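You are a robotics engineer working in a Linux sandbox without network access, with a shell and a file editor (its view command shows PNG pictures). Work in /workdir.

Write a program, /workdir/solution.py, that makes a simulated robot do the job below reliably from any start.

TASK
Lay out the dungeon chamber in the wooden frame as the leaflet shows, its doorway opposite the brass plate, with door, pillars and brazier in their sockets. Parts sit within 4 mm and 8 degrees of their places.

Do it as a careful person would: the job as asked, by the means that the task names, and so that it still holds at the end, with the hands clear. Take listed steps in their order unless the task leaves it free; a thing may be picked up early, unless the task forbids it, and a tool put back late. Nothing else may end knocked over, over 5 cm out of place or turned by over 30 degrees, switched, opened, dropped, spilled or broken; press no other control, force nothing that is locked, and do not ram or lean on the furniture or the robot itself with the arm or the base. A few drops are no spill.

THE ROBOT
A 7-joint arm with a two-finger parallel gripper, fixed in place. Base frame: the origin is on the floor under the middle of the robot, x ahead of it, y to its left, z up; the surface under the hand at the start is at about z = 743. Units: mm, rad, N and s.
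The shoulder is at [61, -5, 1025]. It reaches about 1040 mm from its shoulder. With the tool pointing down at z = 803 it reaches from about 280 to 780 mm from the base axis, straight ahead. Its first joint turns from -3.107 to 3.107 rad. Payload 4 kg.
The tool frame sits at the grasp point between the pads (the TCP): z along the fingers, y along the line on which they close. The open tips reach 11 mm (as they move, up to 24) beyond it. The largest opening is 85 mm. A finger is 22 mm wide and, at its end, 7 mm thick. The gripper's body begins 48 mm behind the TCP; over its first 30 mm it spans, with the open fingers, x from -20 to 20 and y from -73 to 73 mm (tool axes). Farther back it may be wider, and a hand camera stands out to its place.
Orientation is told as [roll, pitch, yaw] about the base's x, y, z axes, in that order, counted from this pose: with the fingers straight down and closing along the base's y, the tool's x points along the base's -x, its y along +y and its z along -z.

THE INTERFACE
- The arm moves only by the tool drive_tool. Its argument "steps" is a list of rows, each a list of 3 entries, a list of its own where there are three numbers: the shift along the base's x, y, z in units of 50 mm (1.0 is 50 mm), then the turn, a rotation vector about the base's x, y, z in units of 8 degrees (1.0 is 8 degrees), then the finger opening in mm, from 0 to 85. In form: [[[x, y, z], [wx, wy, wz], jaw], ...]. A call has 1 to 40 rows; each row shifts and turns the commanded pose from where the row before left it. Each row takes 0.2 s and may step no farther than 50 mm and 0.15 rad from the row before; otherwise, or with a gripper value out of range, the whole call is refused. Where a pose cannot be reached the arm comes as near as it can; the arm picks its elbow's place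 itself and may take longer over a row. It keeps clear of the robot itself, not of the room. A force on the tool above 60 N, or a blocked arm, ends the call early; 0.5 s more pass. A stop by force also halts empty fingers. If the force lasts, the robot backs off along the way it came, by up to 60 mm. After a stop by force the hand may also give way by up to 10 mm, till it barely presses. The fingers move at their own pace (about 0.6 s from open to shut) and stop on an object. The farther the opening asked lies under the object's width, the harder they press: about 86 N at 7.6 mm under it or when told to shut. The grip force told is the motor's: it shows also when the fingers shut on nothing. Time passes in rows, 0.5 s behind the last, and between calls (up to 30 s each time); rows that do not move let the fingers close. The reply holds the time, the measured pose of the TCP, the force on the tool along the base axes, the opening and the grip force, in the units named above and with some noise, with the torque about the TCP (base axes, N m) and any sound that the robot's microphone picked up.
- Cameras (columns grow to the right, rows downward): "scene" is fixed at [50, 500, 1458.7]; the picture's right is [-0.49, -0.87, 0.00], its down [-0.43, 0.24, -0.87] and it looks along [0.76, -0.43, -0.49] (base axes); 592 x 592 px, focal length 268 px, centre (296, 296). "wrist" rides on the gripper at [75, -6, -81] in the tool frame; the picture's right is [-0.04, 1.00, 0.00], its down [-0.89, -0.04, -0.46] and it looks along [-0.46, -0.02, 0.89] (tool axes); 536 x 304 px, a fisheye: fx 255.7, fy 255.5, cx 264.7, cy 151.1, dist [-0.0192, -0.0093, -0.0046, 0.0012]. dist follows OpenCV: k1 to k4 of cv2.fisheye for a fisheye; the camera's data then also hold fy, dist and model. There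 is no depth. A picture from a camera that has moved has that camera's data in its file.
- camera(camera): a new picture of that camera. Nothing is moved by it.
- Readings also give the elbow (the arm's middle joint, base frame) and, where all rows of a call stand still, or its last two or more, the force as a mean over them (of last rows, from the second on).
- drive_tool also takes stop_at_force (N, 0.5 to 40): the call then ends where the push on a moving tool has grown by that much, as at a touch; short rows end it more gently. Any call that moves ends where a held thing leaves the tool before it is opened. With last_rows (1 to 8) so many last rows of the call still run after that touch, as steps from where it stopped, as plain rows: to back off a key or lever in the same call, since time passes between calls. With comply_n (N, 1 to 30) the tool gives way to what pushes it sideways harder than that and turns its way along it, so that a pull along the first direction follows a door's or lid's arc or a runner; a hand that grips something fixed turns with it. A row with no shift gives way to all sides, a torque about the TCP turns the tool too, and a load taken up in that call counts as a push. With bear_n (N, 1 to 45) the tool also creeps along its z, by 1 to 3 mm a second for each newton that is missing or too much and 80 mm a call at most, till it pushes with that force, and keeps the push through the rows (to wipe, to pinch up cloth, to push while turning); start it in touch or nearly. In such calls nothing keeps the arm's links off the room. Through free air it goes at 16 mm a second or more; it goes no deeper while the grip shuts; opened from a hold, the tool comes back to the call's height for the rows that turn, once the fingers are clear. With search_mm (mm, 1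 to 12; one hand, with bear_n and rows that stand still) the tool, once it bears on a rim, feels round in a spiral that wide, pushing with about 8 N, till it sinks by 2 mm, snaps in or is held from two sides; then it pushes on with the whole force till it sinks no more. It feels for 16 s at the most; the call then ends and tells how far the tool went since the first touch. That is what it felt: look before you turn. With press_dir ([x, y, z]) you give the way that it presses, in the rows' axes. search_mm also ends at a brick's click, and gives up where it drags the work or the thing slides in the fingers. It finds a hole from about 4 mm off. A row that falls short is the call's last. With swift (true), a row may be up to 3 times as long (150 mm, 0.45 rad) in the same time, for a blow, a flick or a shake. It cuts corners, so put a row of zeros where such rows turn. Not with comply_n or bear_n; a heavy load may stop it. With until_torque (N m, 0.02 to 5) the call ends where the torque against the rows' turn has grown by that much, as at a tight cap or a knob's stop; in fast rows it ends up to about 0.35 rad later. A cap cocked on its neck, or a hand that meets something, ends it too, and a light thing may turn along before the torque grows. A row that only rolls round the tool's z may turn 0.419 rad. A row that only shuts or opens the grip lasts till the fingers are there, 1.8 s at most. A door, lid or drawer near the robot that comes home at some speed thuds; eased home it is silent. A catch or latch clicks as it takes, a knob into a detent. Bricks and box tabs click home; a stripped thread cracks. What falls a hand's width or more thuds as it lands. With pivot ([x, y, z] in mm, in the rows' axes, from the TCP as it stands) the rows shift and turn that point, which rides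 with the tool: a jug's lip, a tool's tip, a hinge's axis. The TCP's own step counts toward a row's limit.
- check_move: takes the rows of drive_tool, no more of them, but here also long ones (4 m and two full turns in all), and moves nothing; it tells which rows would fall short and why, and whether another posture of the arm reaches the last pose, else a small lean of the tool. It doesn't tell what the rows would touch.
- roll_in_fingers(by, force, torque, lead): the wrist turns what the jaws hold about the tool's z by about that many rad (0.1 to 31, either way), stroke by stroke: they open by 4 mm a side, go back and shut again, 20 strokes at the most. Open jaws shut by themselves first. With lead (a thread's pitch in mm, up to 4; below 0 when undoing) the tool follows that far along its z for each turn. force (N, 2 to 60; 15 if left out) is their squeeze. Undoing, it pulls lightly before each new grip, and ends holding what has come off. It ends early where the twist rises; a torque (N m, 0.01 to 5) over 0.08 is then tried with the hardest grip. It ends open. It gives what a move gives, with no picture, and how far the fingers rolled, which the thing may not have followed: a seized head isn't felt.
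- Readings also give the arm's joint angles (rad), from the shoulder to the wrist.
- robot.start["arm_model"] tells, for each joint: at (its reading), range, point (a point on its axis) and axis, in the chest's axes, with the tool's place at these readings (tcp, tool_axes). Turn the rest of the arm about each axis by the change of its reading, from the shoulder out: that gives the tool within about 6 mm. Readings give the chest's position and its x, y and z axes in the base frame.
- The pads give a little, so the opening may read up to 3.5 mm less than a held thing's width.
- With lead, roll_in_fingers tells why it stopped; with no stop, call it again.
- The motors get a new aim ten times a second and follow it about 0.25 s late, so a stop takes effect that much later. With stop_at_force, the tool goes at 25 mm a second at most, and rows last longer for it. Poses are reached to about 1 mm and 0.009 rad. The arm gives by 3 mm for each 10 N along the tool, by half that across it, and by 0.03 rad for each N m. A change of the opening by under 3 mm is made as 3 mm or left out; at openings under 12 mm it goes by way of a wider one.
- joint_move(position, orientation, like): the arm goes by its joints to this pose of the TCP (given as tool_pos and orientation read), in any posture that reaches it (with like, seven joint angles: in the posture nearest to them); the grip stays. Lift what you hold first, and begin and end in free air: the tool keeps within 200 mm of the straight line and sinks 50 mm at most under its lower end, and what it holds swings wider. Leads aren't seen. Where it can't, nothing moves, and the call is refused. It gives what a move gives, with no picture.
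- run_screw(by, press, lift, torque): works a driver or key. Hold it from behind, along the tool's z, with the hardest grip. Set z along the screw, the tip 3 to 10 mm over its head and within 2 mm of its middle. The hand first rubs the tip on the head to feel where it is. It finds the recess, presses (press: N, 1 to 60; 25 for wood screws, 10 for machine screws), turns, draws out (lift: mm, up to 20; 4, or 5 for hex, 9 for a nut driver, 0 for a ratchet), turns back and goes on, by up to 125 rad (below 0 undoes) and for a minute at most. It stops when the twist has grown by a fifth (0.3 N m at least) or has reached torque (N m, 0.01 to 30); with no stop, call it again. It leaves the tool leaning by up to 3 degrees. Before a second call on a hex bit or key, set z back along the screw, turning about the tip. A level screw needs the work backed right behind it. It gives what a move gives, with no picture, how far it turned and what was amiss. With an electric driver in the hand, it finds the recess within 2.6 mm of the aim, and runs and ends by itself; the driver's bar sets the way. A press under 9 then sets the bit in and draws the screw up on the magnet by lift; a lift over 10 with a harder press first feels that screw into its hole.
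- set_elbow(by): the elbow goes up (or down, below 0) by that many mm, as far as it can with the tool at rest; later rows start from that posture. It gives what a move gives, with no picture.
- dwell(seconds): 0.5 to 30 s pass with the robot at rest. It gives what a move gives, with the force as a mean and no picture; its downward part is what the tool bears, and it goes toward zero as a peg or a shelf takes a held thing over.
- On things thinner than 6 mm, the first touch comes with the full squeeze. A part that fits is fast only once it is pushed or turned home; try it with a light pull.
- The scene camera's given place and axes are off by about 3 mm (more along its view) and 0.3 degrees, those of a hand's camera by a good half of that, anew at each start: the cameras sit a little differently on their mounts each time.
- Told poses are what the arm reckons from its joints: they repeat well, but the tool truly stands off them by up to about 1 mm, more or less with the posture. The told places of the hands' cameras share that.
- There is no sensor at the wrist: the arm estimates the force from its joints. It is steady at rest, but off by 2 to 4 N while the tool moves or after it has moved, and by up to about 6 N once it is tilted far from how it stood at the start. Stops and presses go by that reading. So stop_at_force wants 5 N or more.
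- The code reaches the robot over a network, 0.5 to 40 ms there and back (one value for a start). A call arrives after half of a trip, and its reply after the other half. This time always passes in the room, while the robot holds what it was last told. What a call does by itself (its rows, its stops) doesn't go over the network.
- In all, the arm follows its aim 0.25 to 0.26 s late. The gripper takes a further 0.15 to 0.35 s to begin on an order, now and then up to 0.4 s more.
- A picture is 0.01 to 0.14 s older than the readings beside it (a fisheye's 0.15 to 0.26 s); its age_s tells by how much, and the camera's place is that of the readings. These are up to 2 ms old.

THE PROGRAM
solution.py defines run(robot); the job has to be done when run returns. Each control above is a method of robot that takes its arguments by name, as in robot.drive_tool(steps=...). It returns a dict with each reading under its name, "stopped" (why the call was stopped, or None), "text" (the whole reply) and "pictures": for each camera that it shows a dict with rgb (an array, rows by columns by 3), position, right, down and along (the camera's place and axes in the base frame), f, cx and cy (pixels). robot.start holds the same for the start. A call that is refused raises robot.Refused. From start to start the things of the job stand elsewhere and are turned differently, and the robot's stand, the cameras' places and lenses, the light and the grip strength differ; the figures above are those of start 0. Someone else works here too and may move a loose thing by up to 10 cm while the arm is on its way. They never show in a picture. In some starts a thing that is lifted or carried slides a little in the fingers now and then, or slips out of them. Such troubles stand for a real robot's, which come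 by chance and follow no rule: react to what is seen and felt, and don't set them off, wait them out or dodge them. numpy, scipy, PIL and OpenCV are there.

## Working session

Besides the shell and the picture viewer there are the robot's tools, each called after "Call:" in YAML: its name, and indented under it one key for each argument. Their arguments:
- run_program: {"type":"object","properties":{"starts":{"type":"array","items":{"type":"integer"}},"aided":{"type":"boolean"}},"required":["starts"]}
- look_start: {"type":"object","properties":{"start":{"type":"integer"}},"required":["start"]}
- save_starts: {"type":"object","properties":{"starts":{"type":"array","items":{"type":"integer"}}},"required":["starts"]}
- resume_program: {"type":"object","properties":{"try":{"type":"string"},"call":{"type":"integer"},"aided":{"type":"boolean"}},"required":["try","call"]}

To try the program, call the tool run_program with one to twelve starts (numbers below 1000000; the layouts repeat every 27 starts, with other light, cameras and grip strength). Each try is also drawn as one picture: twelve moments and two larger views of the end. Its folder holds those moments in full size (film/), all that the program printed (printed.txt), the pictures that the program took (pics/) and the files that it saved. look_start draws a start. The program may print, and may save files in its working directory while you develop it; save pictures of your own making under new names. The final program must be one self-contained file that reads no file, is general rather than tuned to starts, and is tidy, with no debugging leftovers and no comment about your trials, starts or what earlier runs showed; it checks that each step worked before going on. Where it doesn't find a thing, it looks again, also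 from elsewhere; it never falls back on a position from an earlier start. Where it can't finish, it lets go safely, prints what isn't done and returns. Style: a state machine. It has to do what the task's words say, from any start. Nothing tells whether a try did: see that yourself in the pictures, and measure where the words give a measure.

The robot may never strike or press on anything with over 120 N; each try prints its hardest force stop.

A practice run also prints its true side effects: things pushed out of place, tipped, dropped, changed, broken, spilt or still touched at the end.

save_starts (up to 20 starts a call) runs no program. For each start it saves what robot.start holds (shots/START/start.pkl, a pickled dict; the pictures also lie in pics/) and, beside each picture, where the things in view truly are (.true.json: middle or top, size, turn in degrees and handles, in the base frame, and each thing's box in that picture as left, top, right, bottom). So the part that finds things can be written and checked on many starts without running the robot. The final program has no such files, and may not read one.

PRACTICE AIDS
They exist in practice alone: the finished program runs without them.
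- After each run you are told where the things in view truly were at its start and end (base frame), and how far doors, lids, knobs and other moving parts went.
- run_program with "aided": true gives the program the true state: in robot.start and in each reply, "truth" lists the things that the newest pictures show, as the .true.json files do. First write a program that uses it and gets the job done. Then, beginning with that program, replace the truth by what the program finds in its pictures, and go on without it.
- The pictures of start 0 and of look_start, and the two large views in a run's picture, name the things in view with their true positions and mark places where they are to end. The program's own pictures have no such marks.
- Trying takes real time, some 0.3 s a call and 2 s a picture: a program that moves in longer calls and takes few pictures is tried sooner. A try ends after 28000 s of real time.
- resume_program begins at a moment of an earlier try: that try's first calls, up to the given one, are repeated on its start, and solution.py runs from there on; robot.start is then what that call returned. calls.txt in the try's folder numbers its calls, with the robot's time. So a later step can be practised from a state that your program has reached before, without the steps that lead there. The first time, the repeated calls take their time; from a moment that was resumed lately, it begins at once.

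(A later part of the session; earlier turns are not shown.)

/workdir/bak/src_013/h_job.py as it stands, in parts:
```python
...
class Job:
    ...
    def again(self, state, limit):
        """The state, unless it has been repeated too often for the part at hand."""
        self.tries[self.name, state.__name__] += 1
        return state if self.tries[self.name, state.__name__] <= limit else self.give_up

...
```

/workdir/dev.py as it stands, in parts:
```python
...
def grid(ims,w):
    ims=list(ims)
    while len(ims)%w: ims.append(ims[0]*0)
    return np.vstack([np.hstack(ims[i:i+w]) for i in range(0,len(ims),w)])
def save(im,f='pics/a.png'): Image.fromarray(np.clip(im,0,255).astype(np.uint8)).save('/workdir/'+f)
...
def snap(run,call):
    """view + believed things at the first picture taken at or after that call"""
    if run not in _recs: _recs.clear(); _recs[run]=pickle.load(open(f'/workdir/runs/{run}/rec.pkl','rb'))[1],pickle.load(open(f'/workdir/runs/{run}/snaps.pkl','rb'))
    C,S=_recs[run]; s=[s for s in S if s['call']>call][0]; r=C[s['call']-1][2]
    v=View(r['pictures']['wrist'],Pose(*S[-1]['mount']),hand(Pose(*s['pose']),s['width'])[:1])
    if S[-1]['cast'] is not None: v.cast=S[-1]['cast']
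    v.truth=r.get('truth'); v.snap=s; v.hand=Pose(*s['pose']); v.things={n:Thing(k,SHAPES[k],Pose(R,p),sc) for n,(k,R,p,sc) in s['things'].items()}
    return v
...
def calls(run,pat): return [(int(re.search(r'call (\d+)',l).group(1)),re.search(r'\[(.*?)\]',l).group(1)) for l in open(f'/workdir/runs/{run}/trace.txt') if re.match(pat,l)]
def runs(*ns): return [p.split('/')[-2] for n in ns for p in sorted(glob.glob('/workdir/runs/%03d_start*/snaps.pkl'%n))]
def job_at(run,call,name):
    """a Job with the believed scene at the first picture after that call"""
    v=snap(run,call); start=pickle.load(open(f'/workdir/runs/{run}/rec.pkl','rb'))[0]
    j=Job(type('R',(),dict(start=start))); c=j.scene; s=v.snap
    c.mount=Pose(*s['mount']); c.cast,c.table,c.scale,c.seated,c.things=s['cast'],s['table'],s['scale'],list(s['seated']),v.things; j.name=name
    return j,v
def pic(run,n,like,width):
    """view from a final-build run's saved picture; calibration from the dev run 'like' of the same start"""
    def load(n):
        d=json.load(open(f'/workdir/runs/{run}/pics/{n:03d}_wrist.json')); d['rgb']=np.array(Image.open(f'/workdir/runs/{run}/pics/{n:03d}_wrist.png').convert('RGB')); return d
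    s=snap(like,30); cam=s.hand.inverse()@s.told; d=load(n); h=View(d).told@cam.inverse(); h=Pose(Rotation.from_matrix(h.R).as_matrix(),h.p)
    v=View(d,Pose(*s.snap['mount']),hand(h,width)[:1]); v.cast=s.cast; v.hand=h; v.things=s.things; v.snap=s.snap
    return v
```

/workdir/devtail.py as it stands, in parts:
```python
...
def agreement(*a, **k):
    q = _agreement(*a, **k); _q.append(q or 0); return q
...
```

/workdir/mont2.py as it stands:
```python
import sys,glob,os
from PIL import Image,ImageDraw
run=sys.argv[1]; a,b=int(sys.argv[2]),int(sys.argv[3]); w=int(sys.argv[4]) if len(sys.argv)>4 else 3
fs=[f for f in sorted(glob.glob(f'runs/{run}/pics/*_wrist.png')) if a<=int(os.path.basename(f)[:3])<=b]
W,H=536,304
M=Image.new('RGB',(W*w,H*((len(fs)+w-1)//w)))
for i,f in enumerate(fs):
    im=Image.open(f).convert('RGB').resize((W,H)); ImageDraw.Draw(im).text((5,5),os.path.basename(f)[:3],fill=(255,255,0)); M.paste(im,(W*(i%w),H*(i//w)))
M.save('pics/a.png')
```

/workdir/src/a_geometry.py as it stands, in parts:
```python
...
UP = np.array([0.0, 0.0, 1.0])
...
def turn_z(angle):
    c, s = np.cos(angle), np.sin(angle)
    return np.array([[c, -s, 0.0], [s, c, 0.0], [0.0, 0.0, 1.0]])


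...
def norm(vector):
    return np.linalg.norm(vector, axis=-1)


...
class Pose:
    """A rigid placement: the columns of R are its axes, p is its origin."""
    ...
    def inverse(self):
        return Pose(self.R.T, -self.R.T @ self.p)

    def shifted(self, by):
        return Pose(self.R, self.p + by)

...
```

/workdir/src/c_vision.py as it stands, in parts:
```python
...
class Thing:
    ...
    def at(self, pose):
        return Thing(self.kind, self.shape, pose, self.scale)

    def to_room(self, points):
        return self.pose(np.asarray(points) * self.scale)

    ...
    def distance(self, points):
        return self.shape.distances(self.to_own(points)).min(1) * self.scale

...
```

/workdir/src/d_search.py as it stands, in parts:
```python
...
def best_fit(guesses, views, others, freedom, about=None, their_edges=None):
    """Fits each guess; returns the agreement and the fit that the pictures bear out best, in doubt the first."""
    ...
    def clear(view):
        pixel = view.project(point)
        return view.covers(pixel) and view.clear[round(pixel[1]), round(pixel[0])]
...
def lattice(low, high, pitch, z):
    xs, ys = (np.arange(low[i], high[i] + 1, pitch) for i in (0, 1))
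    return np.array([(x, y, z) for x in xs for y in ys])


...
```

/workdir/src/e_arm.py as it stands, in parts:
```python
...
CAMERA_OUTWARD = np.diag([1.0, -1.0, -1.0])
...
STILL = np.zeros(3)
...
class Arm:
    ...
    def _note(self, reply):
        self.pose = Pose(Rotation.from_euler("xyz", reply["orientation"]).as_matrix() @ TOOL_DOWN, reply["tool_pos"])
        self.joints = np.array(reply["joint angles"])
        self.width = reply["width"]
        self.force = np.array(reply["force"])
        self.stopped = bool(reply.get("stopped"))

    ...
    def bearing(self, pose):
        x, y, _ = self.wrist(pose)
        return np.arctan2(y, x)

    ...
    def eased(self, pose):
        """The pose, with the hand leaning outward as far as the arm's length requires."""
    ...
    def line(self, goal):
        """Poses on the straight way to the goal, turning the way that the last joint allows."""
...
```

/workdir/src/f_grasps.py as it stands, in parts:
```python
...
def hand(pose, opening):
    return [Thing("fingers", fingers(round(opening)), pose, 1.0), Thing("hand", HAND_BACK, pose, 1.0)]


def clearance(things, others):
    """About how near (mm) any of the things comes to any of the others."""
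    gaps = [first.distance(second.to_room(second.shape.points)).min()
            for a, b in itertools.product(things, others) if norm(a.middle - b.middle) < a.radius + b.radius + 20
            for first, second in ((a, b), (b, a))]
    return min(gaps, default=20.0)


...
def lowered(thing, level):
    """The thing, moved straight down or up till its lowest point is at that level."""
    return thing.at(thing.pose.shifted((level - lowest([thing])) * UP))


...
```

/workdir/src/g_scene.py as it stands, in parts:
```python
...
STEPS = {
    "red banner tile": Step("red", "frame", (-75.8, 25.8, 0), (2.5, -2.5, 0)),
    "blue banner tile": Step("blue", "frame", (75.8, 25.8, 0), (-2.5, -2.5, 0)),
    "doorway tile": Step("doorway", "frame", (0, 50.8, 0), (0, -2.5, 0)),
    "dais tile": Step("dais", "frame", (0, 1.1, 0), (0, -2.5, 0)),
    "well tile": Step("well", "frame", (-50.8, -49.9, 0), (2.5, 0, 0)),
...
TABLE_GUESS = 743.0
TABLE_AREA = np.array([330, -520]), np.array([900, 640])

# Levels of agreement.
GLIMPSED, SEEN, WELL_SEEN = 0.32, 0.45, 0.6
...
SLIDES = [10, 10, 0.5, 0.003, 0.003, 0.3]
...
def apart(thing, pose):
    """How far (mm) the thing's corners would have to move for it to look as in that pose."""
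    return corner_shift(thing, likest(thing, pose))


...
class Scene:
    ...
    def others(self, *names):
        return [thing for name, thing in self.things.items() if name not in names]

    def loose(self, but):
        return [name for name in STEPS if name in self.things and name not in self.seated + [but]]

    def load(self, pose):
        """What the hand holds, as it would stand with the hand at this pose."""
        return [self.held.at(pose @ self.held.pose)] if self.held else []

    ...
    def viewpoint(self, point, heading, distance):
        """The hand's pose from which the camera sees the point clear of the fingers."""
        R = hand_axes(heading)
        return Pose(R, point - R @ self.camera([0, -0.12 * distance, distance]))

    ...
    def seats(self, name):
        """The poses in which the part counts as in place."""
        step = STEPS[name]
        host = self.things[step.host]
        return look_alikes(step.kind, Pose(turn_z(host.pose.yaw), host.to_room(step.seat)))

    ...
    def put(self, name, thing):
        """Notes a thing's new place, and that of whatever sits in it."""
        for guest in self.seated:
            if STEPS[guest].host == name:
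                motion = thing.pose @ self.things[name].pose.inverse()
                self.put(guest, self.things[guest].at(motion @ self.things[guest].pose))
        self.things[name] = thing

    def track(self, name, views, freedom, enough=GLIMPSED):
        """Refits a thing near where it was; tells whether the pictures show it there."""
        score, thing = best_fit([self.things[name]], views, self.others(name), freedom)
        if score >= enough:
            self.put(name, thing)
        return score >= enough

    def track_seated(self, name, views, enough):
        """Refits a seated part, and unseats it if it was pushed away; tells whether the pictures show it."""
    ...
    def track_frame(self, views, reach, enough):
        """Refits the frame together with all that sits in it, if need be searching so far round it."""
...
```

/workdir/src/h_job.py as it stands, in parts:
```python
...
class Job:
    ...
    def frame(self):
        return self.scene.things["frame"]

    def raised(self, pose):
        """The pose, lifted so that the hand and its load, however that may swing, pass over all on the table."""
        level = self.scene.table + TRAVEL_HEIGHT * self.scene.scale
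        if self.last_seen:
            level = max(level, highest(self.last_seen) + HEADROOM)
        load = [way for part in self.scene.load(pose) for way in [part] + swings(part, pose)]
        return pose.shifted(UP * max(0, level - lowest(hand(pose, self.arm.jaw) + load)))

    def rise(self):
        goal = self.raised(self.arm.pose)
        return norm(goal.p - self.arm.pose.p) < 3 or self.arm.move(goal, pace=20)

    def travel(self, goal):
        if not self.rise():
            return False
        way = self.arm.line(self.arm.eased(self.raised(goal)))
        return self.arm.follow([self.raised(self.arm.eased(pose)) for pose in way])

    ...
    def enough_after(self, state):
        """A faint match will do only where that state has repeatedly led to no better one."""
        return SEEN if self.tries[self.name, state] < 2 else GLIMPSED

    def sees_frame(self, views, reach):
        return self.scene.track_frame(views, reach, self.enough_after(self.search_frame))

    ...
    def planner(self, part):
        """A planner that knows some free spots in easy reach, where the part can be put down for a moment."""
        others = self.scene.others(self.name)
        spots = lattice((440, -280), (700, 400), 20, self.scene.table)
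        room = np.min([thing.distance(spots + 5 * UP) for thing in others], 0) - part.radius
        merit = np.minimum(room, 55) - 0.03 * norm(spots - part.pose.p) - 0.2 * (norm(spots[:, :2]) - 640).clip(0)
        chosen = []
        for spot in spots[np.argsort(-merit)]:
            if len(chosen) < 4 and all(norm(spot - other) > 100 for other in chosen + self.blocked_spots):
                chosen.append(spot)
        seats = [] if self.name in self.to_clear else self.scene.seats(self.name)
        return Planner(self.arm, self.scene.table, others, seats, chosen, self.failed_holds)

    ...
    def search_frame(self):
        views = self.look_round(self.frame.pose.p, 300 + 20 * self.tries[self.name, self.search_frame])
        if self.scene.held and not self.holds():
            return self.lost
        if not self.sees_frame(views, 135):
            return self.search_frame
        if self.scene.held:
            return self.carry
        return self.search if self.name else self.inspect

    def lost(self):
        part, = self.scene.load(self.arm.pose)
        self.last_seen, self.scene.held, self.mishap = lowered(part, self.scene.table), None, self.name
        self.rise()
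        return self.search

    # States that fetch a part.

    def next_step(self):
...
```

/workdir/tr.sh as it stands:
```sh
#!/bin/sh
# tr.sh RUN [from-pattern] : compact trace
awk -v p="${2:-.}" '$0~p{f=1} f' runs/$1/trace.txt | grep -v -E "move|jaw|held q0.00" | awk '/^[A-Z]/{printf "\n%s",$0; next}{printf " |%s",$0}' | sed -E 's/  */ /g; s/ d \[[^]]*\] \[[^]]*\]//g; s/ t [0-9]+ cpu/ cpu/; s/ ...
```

View /workdir/pics/a.png

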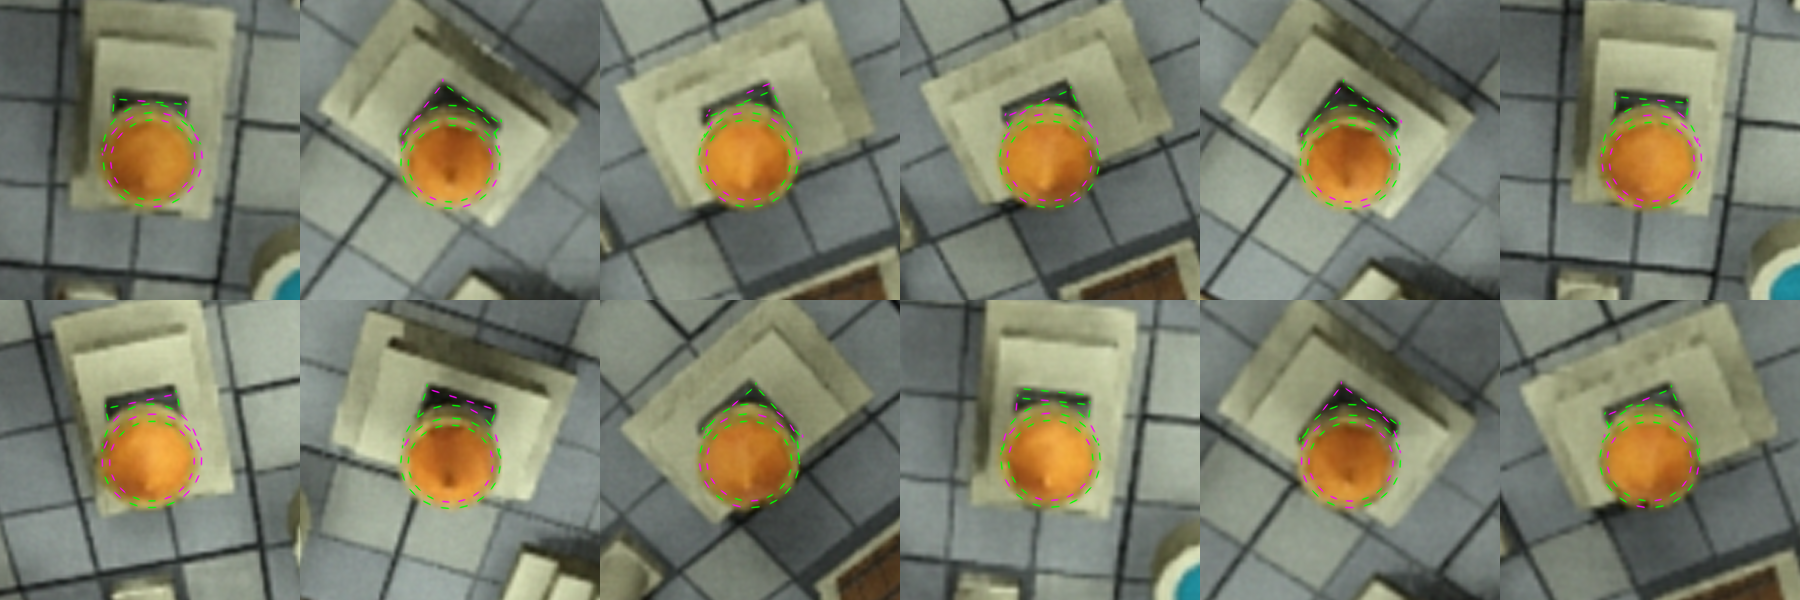

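```bash
cd /workdir && cat > t30.py <<'E'
"""final inspections replayed with jitter: margins of accept()"""
from dev import *
np.set_printoptions(precision=2,suppress=True,linewidth=200)
from multiprocessing import Pool
def one(r):
    tr=open(f'runs/{r}/trace.txt').read()
    if 'FINISH' not in tr: return []
    call=calls(r,'INSPECT')[-1][0]; out=[]
    S=pickle.load(open(f'runs/{r}/snaps.pkl','rb')); cs=[s['call'] for s in S if s['call']>call]
    rng=np.random.default_rng(0)
    for rep in range(2):
        j,_=job_at(r,call,None); c=j.scene; V=[snap(r,k-1) for k in cs]
        if r=='054_start1010' and rep==1: V=[pic('053_start1010',n,r,85) for n in (259,262,264)]
        elif rep:
            for v in V: v.pose=v.pose.shifted(rng.normal(0,.3,3))
        c.track_frame(V,135,SEEN); c.track('frame',V,SLIDES)
        acc=c.accept
        def accept(name):
            part, seat = c.things[name], c.seats(name)[0]
            level = part.at(Pose(turn_z(part.pose.yaw), seat.p)); level.pose.p[:2] += (part.middle - level.middle)[:2]
            m=[part.pose.tilt*part.radius,part.pose.p[2]-seat.p[2],apart(level,seat),agreement(part,V,c.others(name))]; ok=acc(name); out.append((r,name,m,ok)); return ok
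        c.accept=accept
        for n in STEPS: c.track_seated(n,V,GLIMPSED)
    return out
if __name__=='__main__':
    R=sum(Pool(2).map(one,runs(*map(int,sys.argv[1:]))),[])
    for n in STEPS:
        a=np.array([m for r,k,m,ok in R if k==n]); print(n.ljust(17),len(a),'mean',a.mean(0),'min',a.min(0),'max',a.max(0))
    print([(r,k,np.round(m,1).tolist()) for r,k,m,ok in R if not ok])
E
time python3 t30.py 32 36 47 52 54
```

```text
Still running in the background as job /tmp/bash_jobs.1000/14b9464d3f13 (pid 14291).
```

```bash
top -b -n1 | head -12; env | grep -i -E 'thread|omp'
```

```text
top - 03:20:54 up 15:10,  0 users,  load average: 4.84, 4.18, 3.03
Tasks: 85 total, 3 running, 82 sleep, 0 d-sleep, 0 stopped, 0 zombie
%Cpu(s): 95.2 us,  2.4 sy,  0.0 ni,  0.0 id,  0.0 wa,  0.0 hi,  0.0 si,  2.4 st 
MiB Mem :   3984.7 total,   2454.4 free,    767.0 used,   1017.3 buff/cache     
MiB Swap:      0.0 total,      0.0 free,      0.0 used.   3217.7 avail Mem 

  PID USER      PR  NI    VIRT    RES    SHR S  %CPU  %MEM     TIME+ COMMAND
14297 agent     20   0  723696 226028  24248 R 107.4   5.5   9:27.30 python3.13
14298 agent     20   0  737344 240648  24248 R  92.7   5.9   9:38.73 python3.13
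    1 root      10 -10   66580  14512  10136 S   4.9   0.4   4:39.08 process_a+
    2 root      20   0       0      0      0 S   0.0   0.0   0:00.02 kthreadd
    3 root      20   0       0      0      0 S   0.0   0.0   0:00.00 pool_work+
```

```bash
cat /tmp/bash_jobs.1000/14b9464d3f13/std*
```

```text
real	10m56.310s
user	20m22.487s
sys	0m44.713s
red banner tile   96 mean [0.51 0.02 0.52 0.7 ] min [ 0.08 -1.86  0.11  0.55] max [1.04 1.46 1.47 0.8 ]
blue banner tile  96 mean [0.6  0.13 0.57 0.7 ] min [ 0.11 -1.47  0.06  0.55] max [1.12 1.88 1.8  0.81]
doorway tile      96 mean [0.41 0.01 0.66 0.72] min [ 0.08 -1.38  0.07  0.57] max [1.35 1.32 1.45 0.82]
dais tile         96 mean [ 0.72 -0.13  0.81  0.68] min [ 0.02 -1.82  0.15  0.55] max [2.28 1.33 2.12 0.79]
well tile         96 mean [0.4  0.   0.78 0.76] min [ 0.01 -1.37  0.2   0.58] max [2.27 1.31 1.78 0.85]
stair tile        96 mean [ 0.57 -0.17  0.9   0.74] min [ 0.05 -1.42  0.13  0.6 ] max [2.11 1.32 1.74 0.85]
door              96 mean [0.31 0.25 0.49 0.71] min [ 0.05 -2.01  0.13  0.51] max [1.32 1.99 1.15 0.8 ]
left pillar       96 mean [0.27 0.17 0.48 0.64] min [ 0.05 -1.94  0.13  0.5 ] max [0.81 1.69 2.15 0.78]
right pillar      96 mean [0.23 0.36 0.49 0.65] min [ 0.01 -1.47  0.06  0.5 ] max [0.66 2.14 1.62 0.77]
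brazier           96 mean [ 1.04 -0.17  0.57  0.54] min [ 0.05 -1.75  0.08  0.43] max [3.05 1.59 2.   0.66]
[]
```

Call:
run_program:
  starts: [1021]
  aided: true

```text
start 1021: the program ran to its end; ended at 462 s after 248 calls; force stops 0; side effects: none; picture: runs/055_start1021/film.png
truly, at the start (base frame, mm): terrain frame middle [665.0, -6.0, 752.0], turned -105.0 degrees; red banner tile middle [506.0, -170.0, 766.0], turned 117.0 degrees; blue banner tile middle [580.0, -299.0, 766.0], turned -107.0 degrees; doorway tile middle [629.0, 246.0, 766.0], turned -114.0 degrees; dais tile middle [608.0, 376.0, 756.0], turned -25.0 degrees; well tile middle [784.0, 206.0, 766.0], turned 174.0 degrees; stair tile middle [695.0, -228.0, 766.0], turned -128.0 degrees; arched door middle [795.0, 275.0, 773.0], turned -99.0 degrees; stone pillar middle [662.0, -363.0, 772.0], turned -126.0 degrees; stone pillar middle [459.0, -355.0, 772.0], turned -108.0 degrees; brazier middle [692.0, 226.0, 766.0], turned -105.0 degrees
truly, at the end (base frame, mm): terrain frame middle [665.0, -6.0, 752.0], turned -105.0 degrees; red banner tile middle [713.0, 64.0, 779.0], turned -105.0 degrees; blue banner tile middle [670.0, -90.0, 779.0], turned -105.0 degrees; doorway tile middle [717.0, -20.0, 779.0], turned -105.0 degrees; dais tile middle [665.0, -7.0, 769.0], turned 75.0 degrees; well tile middle [628.0, 60.0, 779.0], turned -106.0 degrees; stair tile middle [601.0, -42.0, 779.0], turned -105.0 degrees; arched door middle [731.0, -24.0, 790.0], turned -105.0 degrees; stone pillar middle [697.0, 54.0, 789.0], turned -15.0 degrees; stone pillar middle [661.0, -74.0, 789.0], turned -15.0 degrees; brazier middle [665.0, -7.0, 801.0], turned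 -105.0 degrees; leaflet middle [990.0, 57.0, 877.0], turned -89.0 degrees
The chamber is laid out.
{'straighten': 2, 'approach': 11} cpu 82
```

```bash
cd /workdir && ./tr.sh 055_start1021 . 330 | grep -E '^(PULL|INSPECT|SEARCH|PUT)' ; python3 mont2.py 053_start1021 122 146
```

```text
INSPECT [None] call 240 cpu 78 | see frame True q0.64 err [ 0. -0. 1.] yaw -0.3 tilt 0/0 | see frame True q0.74 err [0.1 0.3 0.7] yaw -0.3 tilt 0/0 | see red banner tile True q0.65 err [-0.4 -0.1 0. ] yaw -0.6 tilt 0/0 | see blue banner tile True q0.70 err [-0.1 -0. 0. ] yaw -0.2 tilt 0/0 | see doorway tile True q0.76 err [-0.3 
```

View /workdir/pics/a.png

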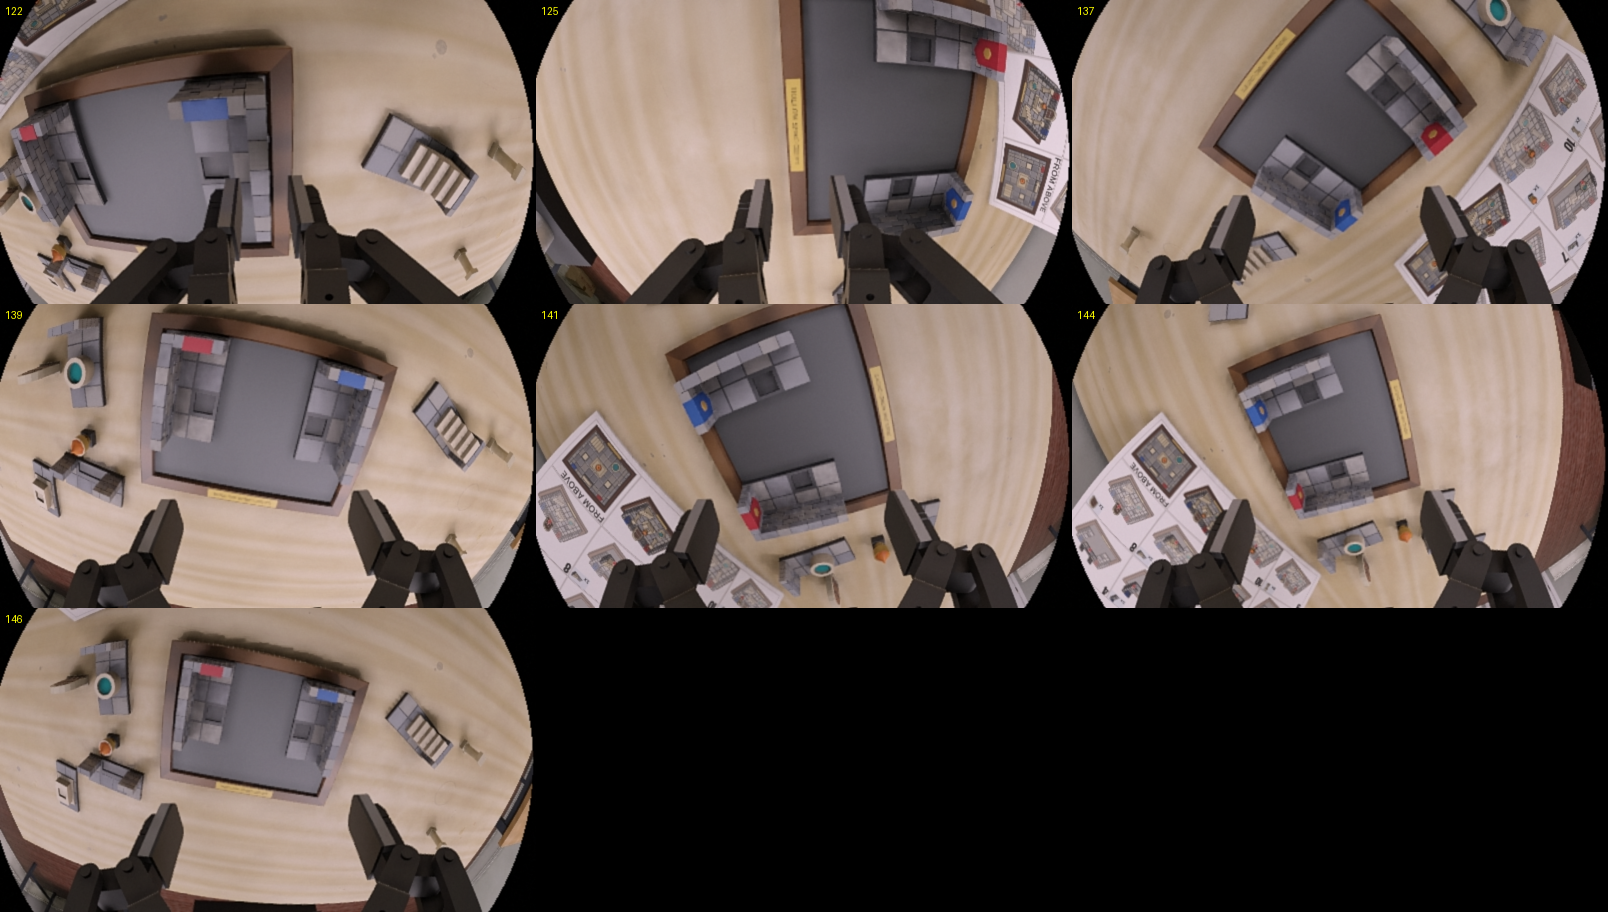

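```bash
cd /workdir && diff -rq src bak/src_052; cat > t31.py <<'E'
from dev import *
np.set_printoptions(precision=1,suppress=True,linewidth=200)
like='055_start1021'; call=[c for c,n in calls(like,'PLAN') if n=='doorway tile'][0]
_a=agreement; Q=[]
import dev
def ag(*a,**k): q=_a(*a,**k); Q.append(round(float(q),2)); return q
dev.agreement=ag
for ns in ((137,139,141),(188,190,192)):
  for d in ((31,16,0),(40,5,0),(10,30,0)):
    j,_=job_at(like,call,'doorway tile'); c=j.scene; V=[pic('053_start1021',n,like,85) for n in ns]
    c.put('frame',j.frame.at(j.frame.pose.shifted(d)))
    Q.clear(); r=c.track_frame(V,135,GLIMPSED); print(ns,'assembly',r,Q,j.frame.pose.p,end=' ')
    Q.clear(); r=c.track('frame',V,SLIDES,SEEN); print('alone',r,Q,j.frame.pose.p,'%.1f'%np.degrees(j.frame.pose.yaw))
    for n in list(c.seated):
        Q.clear(); r=c.track_seated(n,V,GLIMPSED); print('    ',n,r,max(Q),n in c.seated,(c.things[n].pose.p-c.seats(n)[0].p)@j.frame.pose.R)
E
python3 t31.py
```

```text
(137, 139, 141) assembly True [0.43, 0.44, 0.39, 0.43, 0.44, 0.3] [695.8  10.2 754.2] alone True [0.64] [695.9  10.4 754.2] -104.3
     red banner tile True 0.69 False [11.2 -0.8  1.3]
     blue banner tile True 0.62 False [-13.1  -0.5   1.9]
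(137, 139, 141) assembly True [0.22, 0.24, 0.43, 0.43, 0.34, 0.24] [692.9  -0.6 754.8] alone True [0.52] [692.2  -3.8 754.4] -104.3
     red banner tile True 0.69 False [-3.5 -0.7  0.8]
     blue banner tile True 0.62 False [-27.8  -0.4   1.4]
(137, 139, 141) assembly True [0.16, 0.16, 0.43, 0.4, 0.38, 0.22] [695.8  10.3 754.3] alone True [0.64] [695.9  10.4 754.2] -104.3
     red banner tile True 0.69 False [11.2 -0.7  1.3]
     blue banner tile True 0.62 False [-13.1  -0.5   1.7]
(188, 190, 192) assembly True [0.45, 0.45, 0.41, 0.45, 0.45, 0.45] [696.    9.9 755.2] alone True [0.66] [696.1  10.2 755.2] -104.2
     red banner tile True 0.72 False [11.5 -0.6  0.8]
     blue banner tile True 0.72 False [-12.8  -1.    1.2]
(188, 190, 192) assembly True [0.22, 0.24, 0.45, 0.46, 0.4, 0.35] [693.1  -0.9 755.4] alone True [0.54] [692.4  -4.1 755.4] -104.2
     red banner tile True 0.72 False [-3.3 -0.6  0.5]
     blue banner tile True 0.72 False [-27.6  -1.    1.1]
(188, 190, 192) assembly True [0.16, 0.17, 0.45, 0.41, 0.45, 0.28] [696.1  10.  755.2] alone True [0.66] [696.1  10.2 755.2] -104.2
     red banner tile True 0.72 False [11.5 -0.6  0.8]
     blue banner tile True 0.72 False [-12.8  -1.    1.1]
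```

```bash
cd /workdir && python3 - <<'E'
def sub(p,a,b):
    s=open(p).read(); assert s.count(a)==1,(p,a); open(p,'w').write(s.replace(a,b))
g,h='src/g_scene.py','src/h_job.py'
sub(g,'''    def track(self, name, views, freedom, enough=GLIMPSED):
        """Refits a thing near where it was; tells whether the pictures show it there."""
        score, thing = best_fit([self.things[name]], views, self.others(name), freedom)
''','''    def track(self, name, views, freedom, enough=GLIMPSED, shifts=(STILL,)):
        """Refits a thing near where it was, starting from each of the shifts; tells whether the pictures show it."""
        guesses = [self.things[name].at(self.things[name].pose @ Pose(p=shift)) for shift in shifts]
        score, thing = best_fit(guesses, views, self.others(name), freedom)
''')
sub(g,'''TABLE_AREA = np.array([330, -520]), np.array([900, 640])
''','''TABLE_AREA = np.array([330, -520]), np.array([900, 640])
EASY_REACH = np.array([440, -280]), np.array([700, 400])
''')
sub(g,'''    def load(self, pose):
''','''    def room_at(self, points, but):
        """How far the table is free round the spot under each of the points."""
        spots = points * [1, 1, 0] + (self.table + 5) * UP
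        return np.min([thing.distance(spots) for thing in self.others(but)], 0)

    def load(self, pose):
''')
sub(h,'''        others = self.scene.others(self.name)
        spots = lattice((440, -280), (700, 400), 20, self.scene.table)
        room = np.min([thing.distance(spots + 5 * UP) for thing in others], 0) - part.radius
''','''        spots = lattice(*EASY_REACH, 20, self.scene.table)
        room = self.scene.room_at(spots, self.name) - part.radius
''')
sub(h,'''self.scene.table, others, seats, chosen, self.failed_holds)''','''self.scene.table, self.scene.others(self.name), seats, chosen, self.failed_holds)''')
sub(h,'''    def travel(self, goal):
        if not self.rise():
            return False
        way = self.arm.line(self.arm.eased(self.raised(goal)))
''','''    def bowed(self, way):
        """The way, bowed sideways so that the load passes over as little else as may be, and far from the edges."""
        def risk(bow):
            points = middles + bow
            over_things = (1 - self.scene.room_at(points, self.name) / (self.scene.held.radius + 25)).clip(0, 0.7)
            outside = norm(points[:, :2] - points[:, :2].clip(*EASY_REACH))
            return np.mean(over_things + outside / 200 + 0.1) * norm(np.diff(points, axis=0)).sum()
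        middles = np.array([pose(self.scene.held.middle) for pose in way])
        arc = np.outer(np.sin(np.linspace(0, np.pi, len(way) + 1)[1:]), np.cross(way[-1].p - self.arm.pose.p, UP))
        best = min((share * arc for share in (0, 0.1, -0.1, 0.2, -0.2, 0.3, -0.3, 0.4, -0.4)), key=risk)
        return [pose.shifted(aside) for pose, aside in zip(way, best)]

    def travel(self, goal):
        if not self.rise():
            return False
        way = self.arm.line(self.arm.eased(self.raised(goal)))
        if self.scene.held:
            way = self.bowed(way)
''')
sub(h,'''        if not self.sees_frame(views, 135):
            return self.search_frame
        self.scene.track("frame", views, SLIDES)
        names = [name for name in STEPS if name in self.scene.seated]
        for name in names:
            if not self.scene.track_seated(name, views, GLIMPSED):
                self.scene.seated.remove(name)
        if astray := [name for name in names if name not in self.scene.seated]:
            self.name = astray[0]
            self.last_seen = self.part
            return self.search
        self.mishap = None
        return self.next_step if self.name else self.finish
''','''        self.scene.track_frame(views, 135, GLIMPSED)
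        shifts = 12 * np.array([STILL, X, -X, Y, -Y])  # the frame counts by itself here: its tiles may have slid
        if not self.scene.track("frame", views, SLIDES, self.enough_after(self.search_frame), shifts):
            return self.search_frame
        seen = {name: self.scene.track_seated(name, views, GLIMPSED) for name in STEPS if name in self.scene.seated}
        self.scene.seated = [name for name in self.scene.seated if seen[name]]
        if astray := [name for name in seen if name not in self.scene.seated]:
            self.name, self.stopover = astray[0], None
            self.last_seen = self.part
            return self.look_closer if seen[self.name] else self.search
        self.mishap = None
        return self.next_step if self.name else self.finish

    def look_closer(self):
        """What seems out of place from afar is checked from close by before it is taken out again."""
        point = self.part.middle
        self.travel(self.scene.viewpoint(point, self.arm.bearing(Pose(CAMERA_OUTWARD, point)), 150))
        return self.check
''')
E
cat > t32.py <<'E'
"""exposure of recorded carries, straight against bowed"""
from dev import *
np.set_printoptions(precision=2,suppress=True,linewidth=200)
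A=[];ims=[]
for r in runs(52):
    st,C=pickle.load(open(f'runs/{r}/rec.pkl','rb'))
    aims=[c for c,n in calls(r,'AIM')]; im=np.full((600,330,3),255,np.uint8); px=lambda p:np.rint(np.c_[(p[:,0]-300)/2,(650-p[:,1])/2]).astype(np.int32)
    for i,(call,name) in enumerate(calls(r,'CARRY')):
        if C[call-2][0]!='camera' or not [a for a in aims if 0<a-call<=3]: continue
        j,v=job_at(r,call-2,name); c=j.scene
        if name not in c.things: continue
        if not i:
            for t in c.things.values(): cv2.fillConvexPoly(im,cv2.convexHull(px(t.to_room(t.shape.corners))),(200,200,200) if t.radius>45 else (0,0,0))
        j.arm._note(C[call-1][2]); part=c.things.pop(name); c.held=part.at(j.arm.pose.inverse()@part.pose); j.arm.jaw=j.arm.width-7
        end=[a for a in aims if a>call][0]; j.arm._note(C[end-1][2]); goal=j.arm.pose; j.arm._note(C[call][2])
        way=j.arm.line(goal); row=[]
        for w in (way,j.bowed(way)):
            P=[j.arm.pose]+w; rows=[]
            for a,b in zip(P,P[1:]):
                n=int(norm(b.p-a.p)/45)+1; rows+=[b.shifted((a.p-b.p)*k/n) for k in range(n)]
            L=[lowered(c.load(p)[0],c.table) for p in rows]
            small=[c.things[n] for n in c.loose(name) if STEPS[n].host!='frame']; tiles=[c.things[n] for n in c.loose(name) if STEPS[n].host=='frame']
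            row+=[len(rows)]+[sum(clearance([l],o)<5 for l in L) for o in (small,tiles,[j.frame])]
            row+=[min(clearance(hand(j.raised(j.arm.eased(p)),30)+c.load(p),[c.things['leaflet']]) for p in w)]
        cv2.polylines(im,[px(np.array([p(c.held.middle) for p in P]))],False,(255,0,0) if STEPS[name].host=='frame' else (0,0,255))
        A.append(row)
    ims.append(im)
A=np.array(A); print(len(A),'rows, small, tiles, frame, leaflet'); print(A.mean(0).reshape(2,-1)); print(A.min(0)); print(A.max(0)); save(grid(ims,6))
E
python3 t32.py
```

```text
134 rows, small, tiles, frame, leaflet
[[11.1   0.4   0.6   6.64 53.55]
 [11.72  0.18  0.37  6.09 50.26]]
[ 3.  0.  0.  0. 20.  3.  0.  0.  0. 20.]
[ 39.     5.     7.    26.   167.23  39.     4.     7.    26.   154.05]
```

View /workdir/pics/a.png

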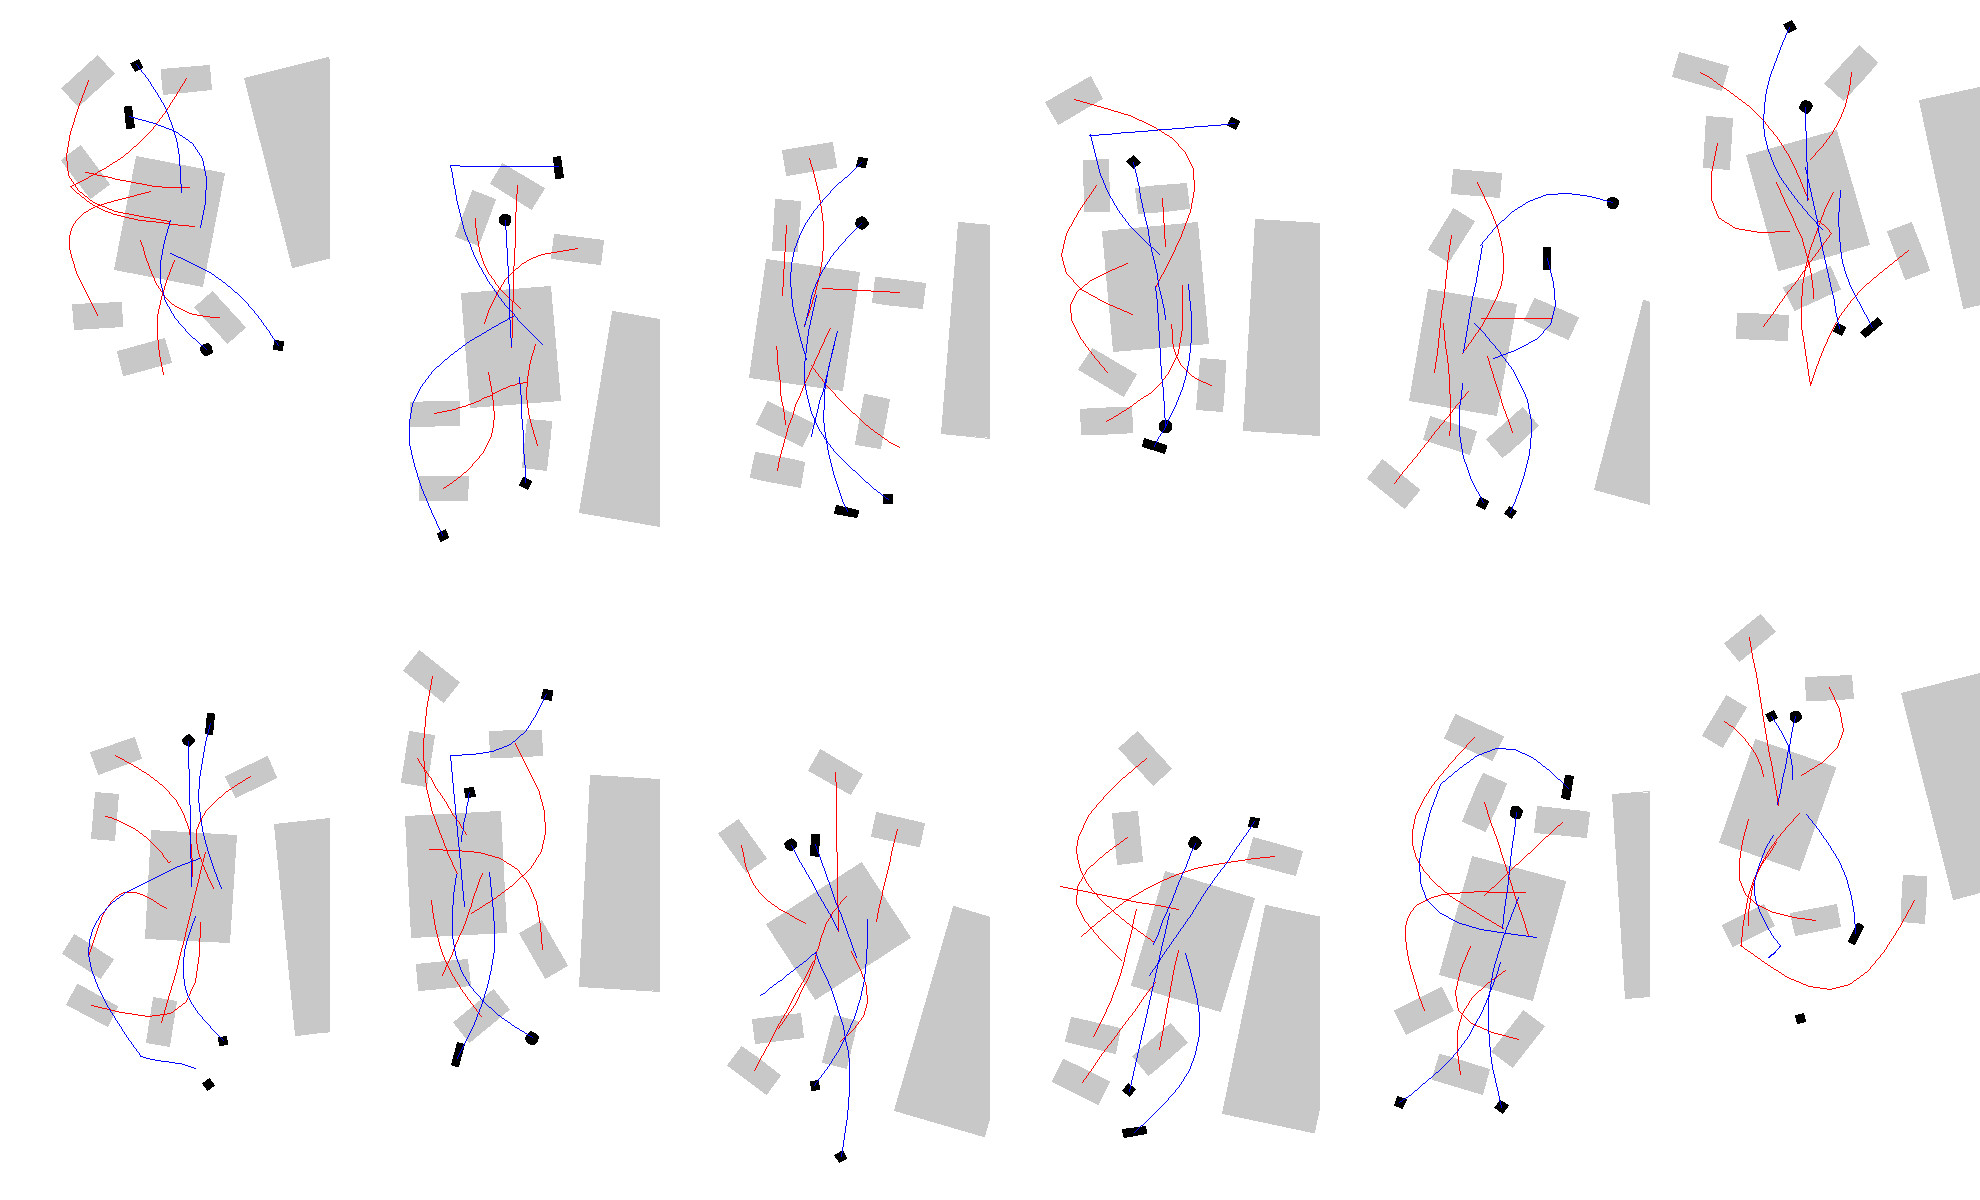

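```bash
cd /workdir && python3 - <<'E'
def sub(p,a,b):
    s=open(p).read(); assert s.count(a)==1,(p,a); open(p,'w').write(s.replace(a,b))
g,h='src/g_scene.py','src/h_job.py'
sub(g,'''    def room_at(self, points, but):
        """How far the table is free round the spot under each of the points."""
        spots = points * [1, 1, 0] + (self.table + 5) * UP
        return np.min([thing.distance(spots) for thing in self.others(but)], 0)

''','')
sub(h,'''        spots = lattice(*EASY_REACH, 20, self.scene.table)
        room = self.scene.room_at(spots, self.name) - part.radius
''','''        others = self.scene.others(self.name)
        spots = lattice(*EASY_REACH, 20, self.scene.table)
        room = np.min([thing.distance(spots + 5 * UP) for thing in others], 0) - part.radius
''')
sub(h,'''self.scene.table, self.scene.others(self.name), seats, chosen, self.failed_holds)''','''self.scene.table, others, seats, chosen, self.failed_holds)''')
s=open(h).read(); a=s.index('    def bowed'); b=s.index('    def travel')
s=s[:a]+'''    def bowed(self, way):
        """The way, bowed sideways where the load would pass over loose parts, but not toward the table's edge."""
        def risk(bow):
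            under = (middles + bow) * [1, 1, 0] + (self.scene.table + 5) * UP
            overlaps = [(1 - part.distance(under) / (load.radius + 15)).clip(0) / part.radius for part in loose]
            outside = norm(under[:, :2] - under[:, :2].clip(*EASY_REACH))
            return np.mean(load.radius * sum(overlaps) + (outside + norm(bow)) / 500)
        load, loose = self.scene.held, [self.scene.things[name] for name in self.scene.loose(self.name)]
        middles = np.array([pose(load.middle) for pose in way])
        arc = np.outer(np.sin(np.linspace(0, np.pi, len(way) + 1)[1:]), np.cross(way[-1].p - self.arm.pose.p, UP))
        best = min((share * arc for share in np.linspace(-0.4, 0.4, 9)), key=risk)
        return [pose.shifted(aside) for pose, aside in zip(way, best)]

'''+s[b:]
open(h,'w').write(s)
E
python3 t32.py
```

```text
134 rows, small, tiles, frame, leaflet
[[11.1   0.4   0.6   6.64 53.55]
 [11.61  0.02  0.28  6.83 50.16]]
[ 3.  0.  0.  0. 20.  3.  0.  0.  0. 20.]
[ 39.     5.     7.    26.   167.23  39.     3.     7.    26.   167.23]
```

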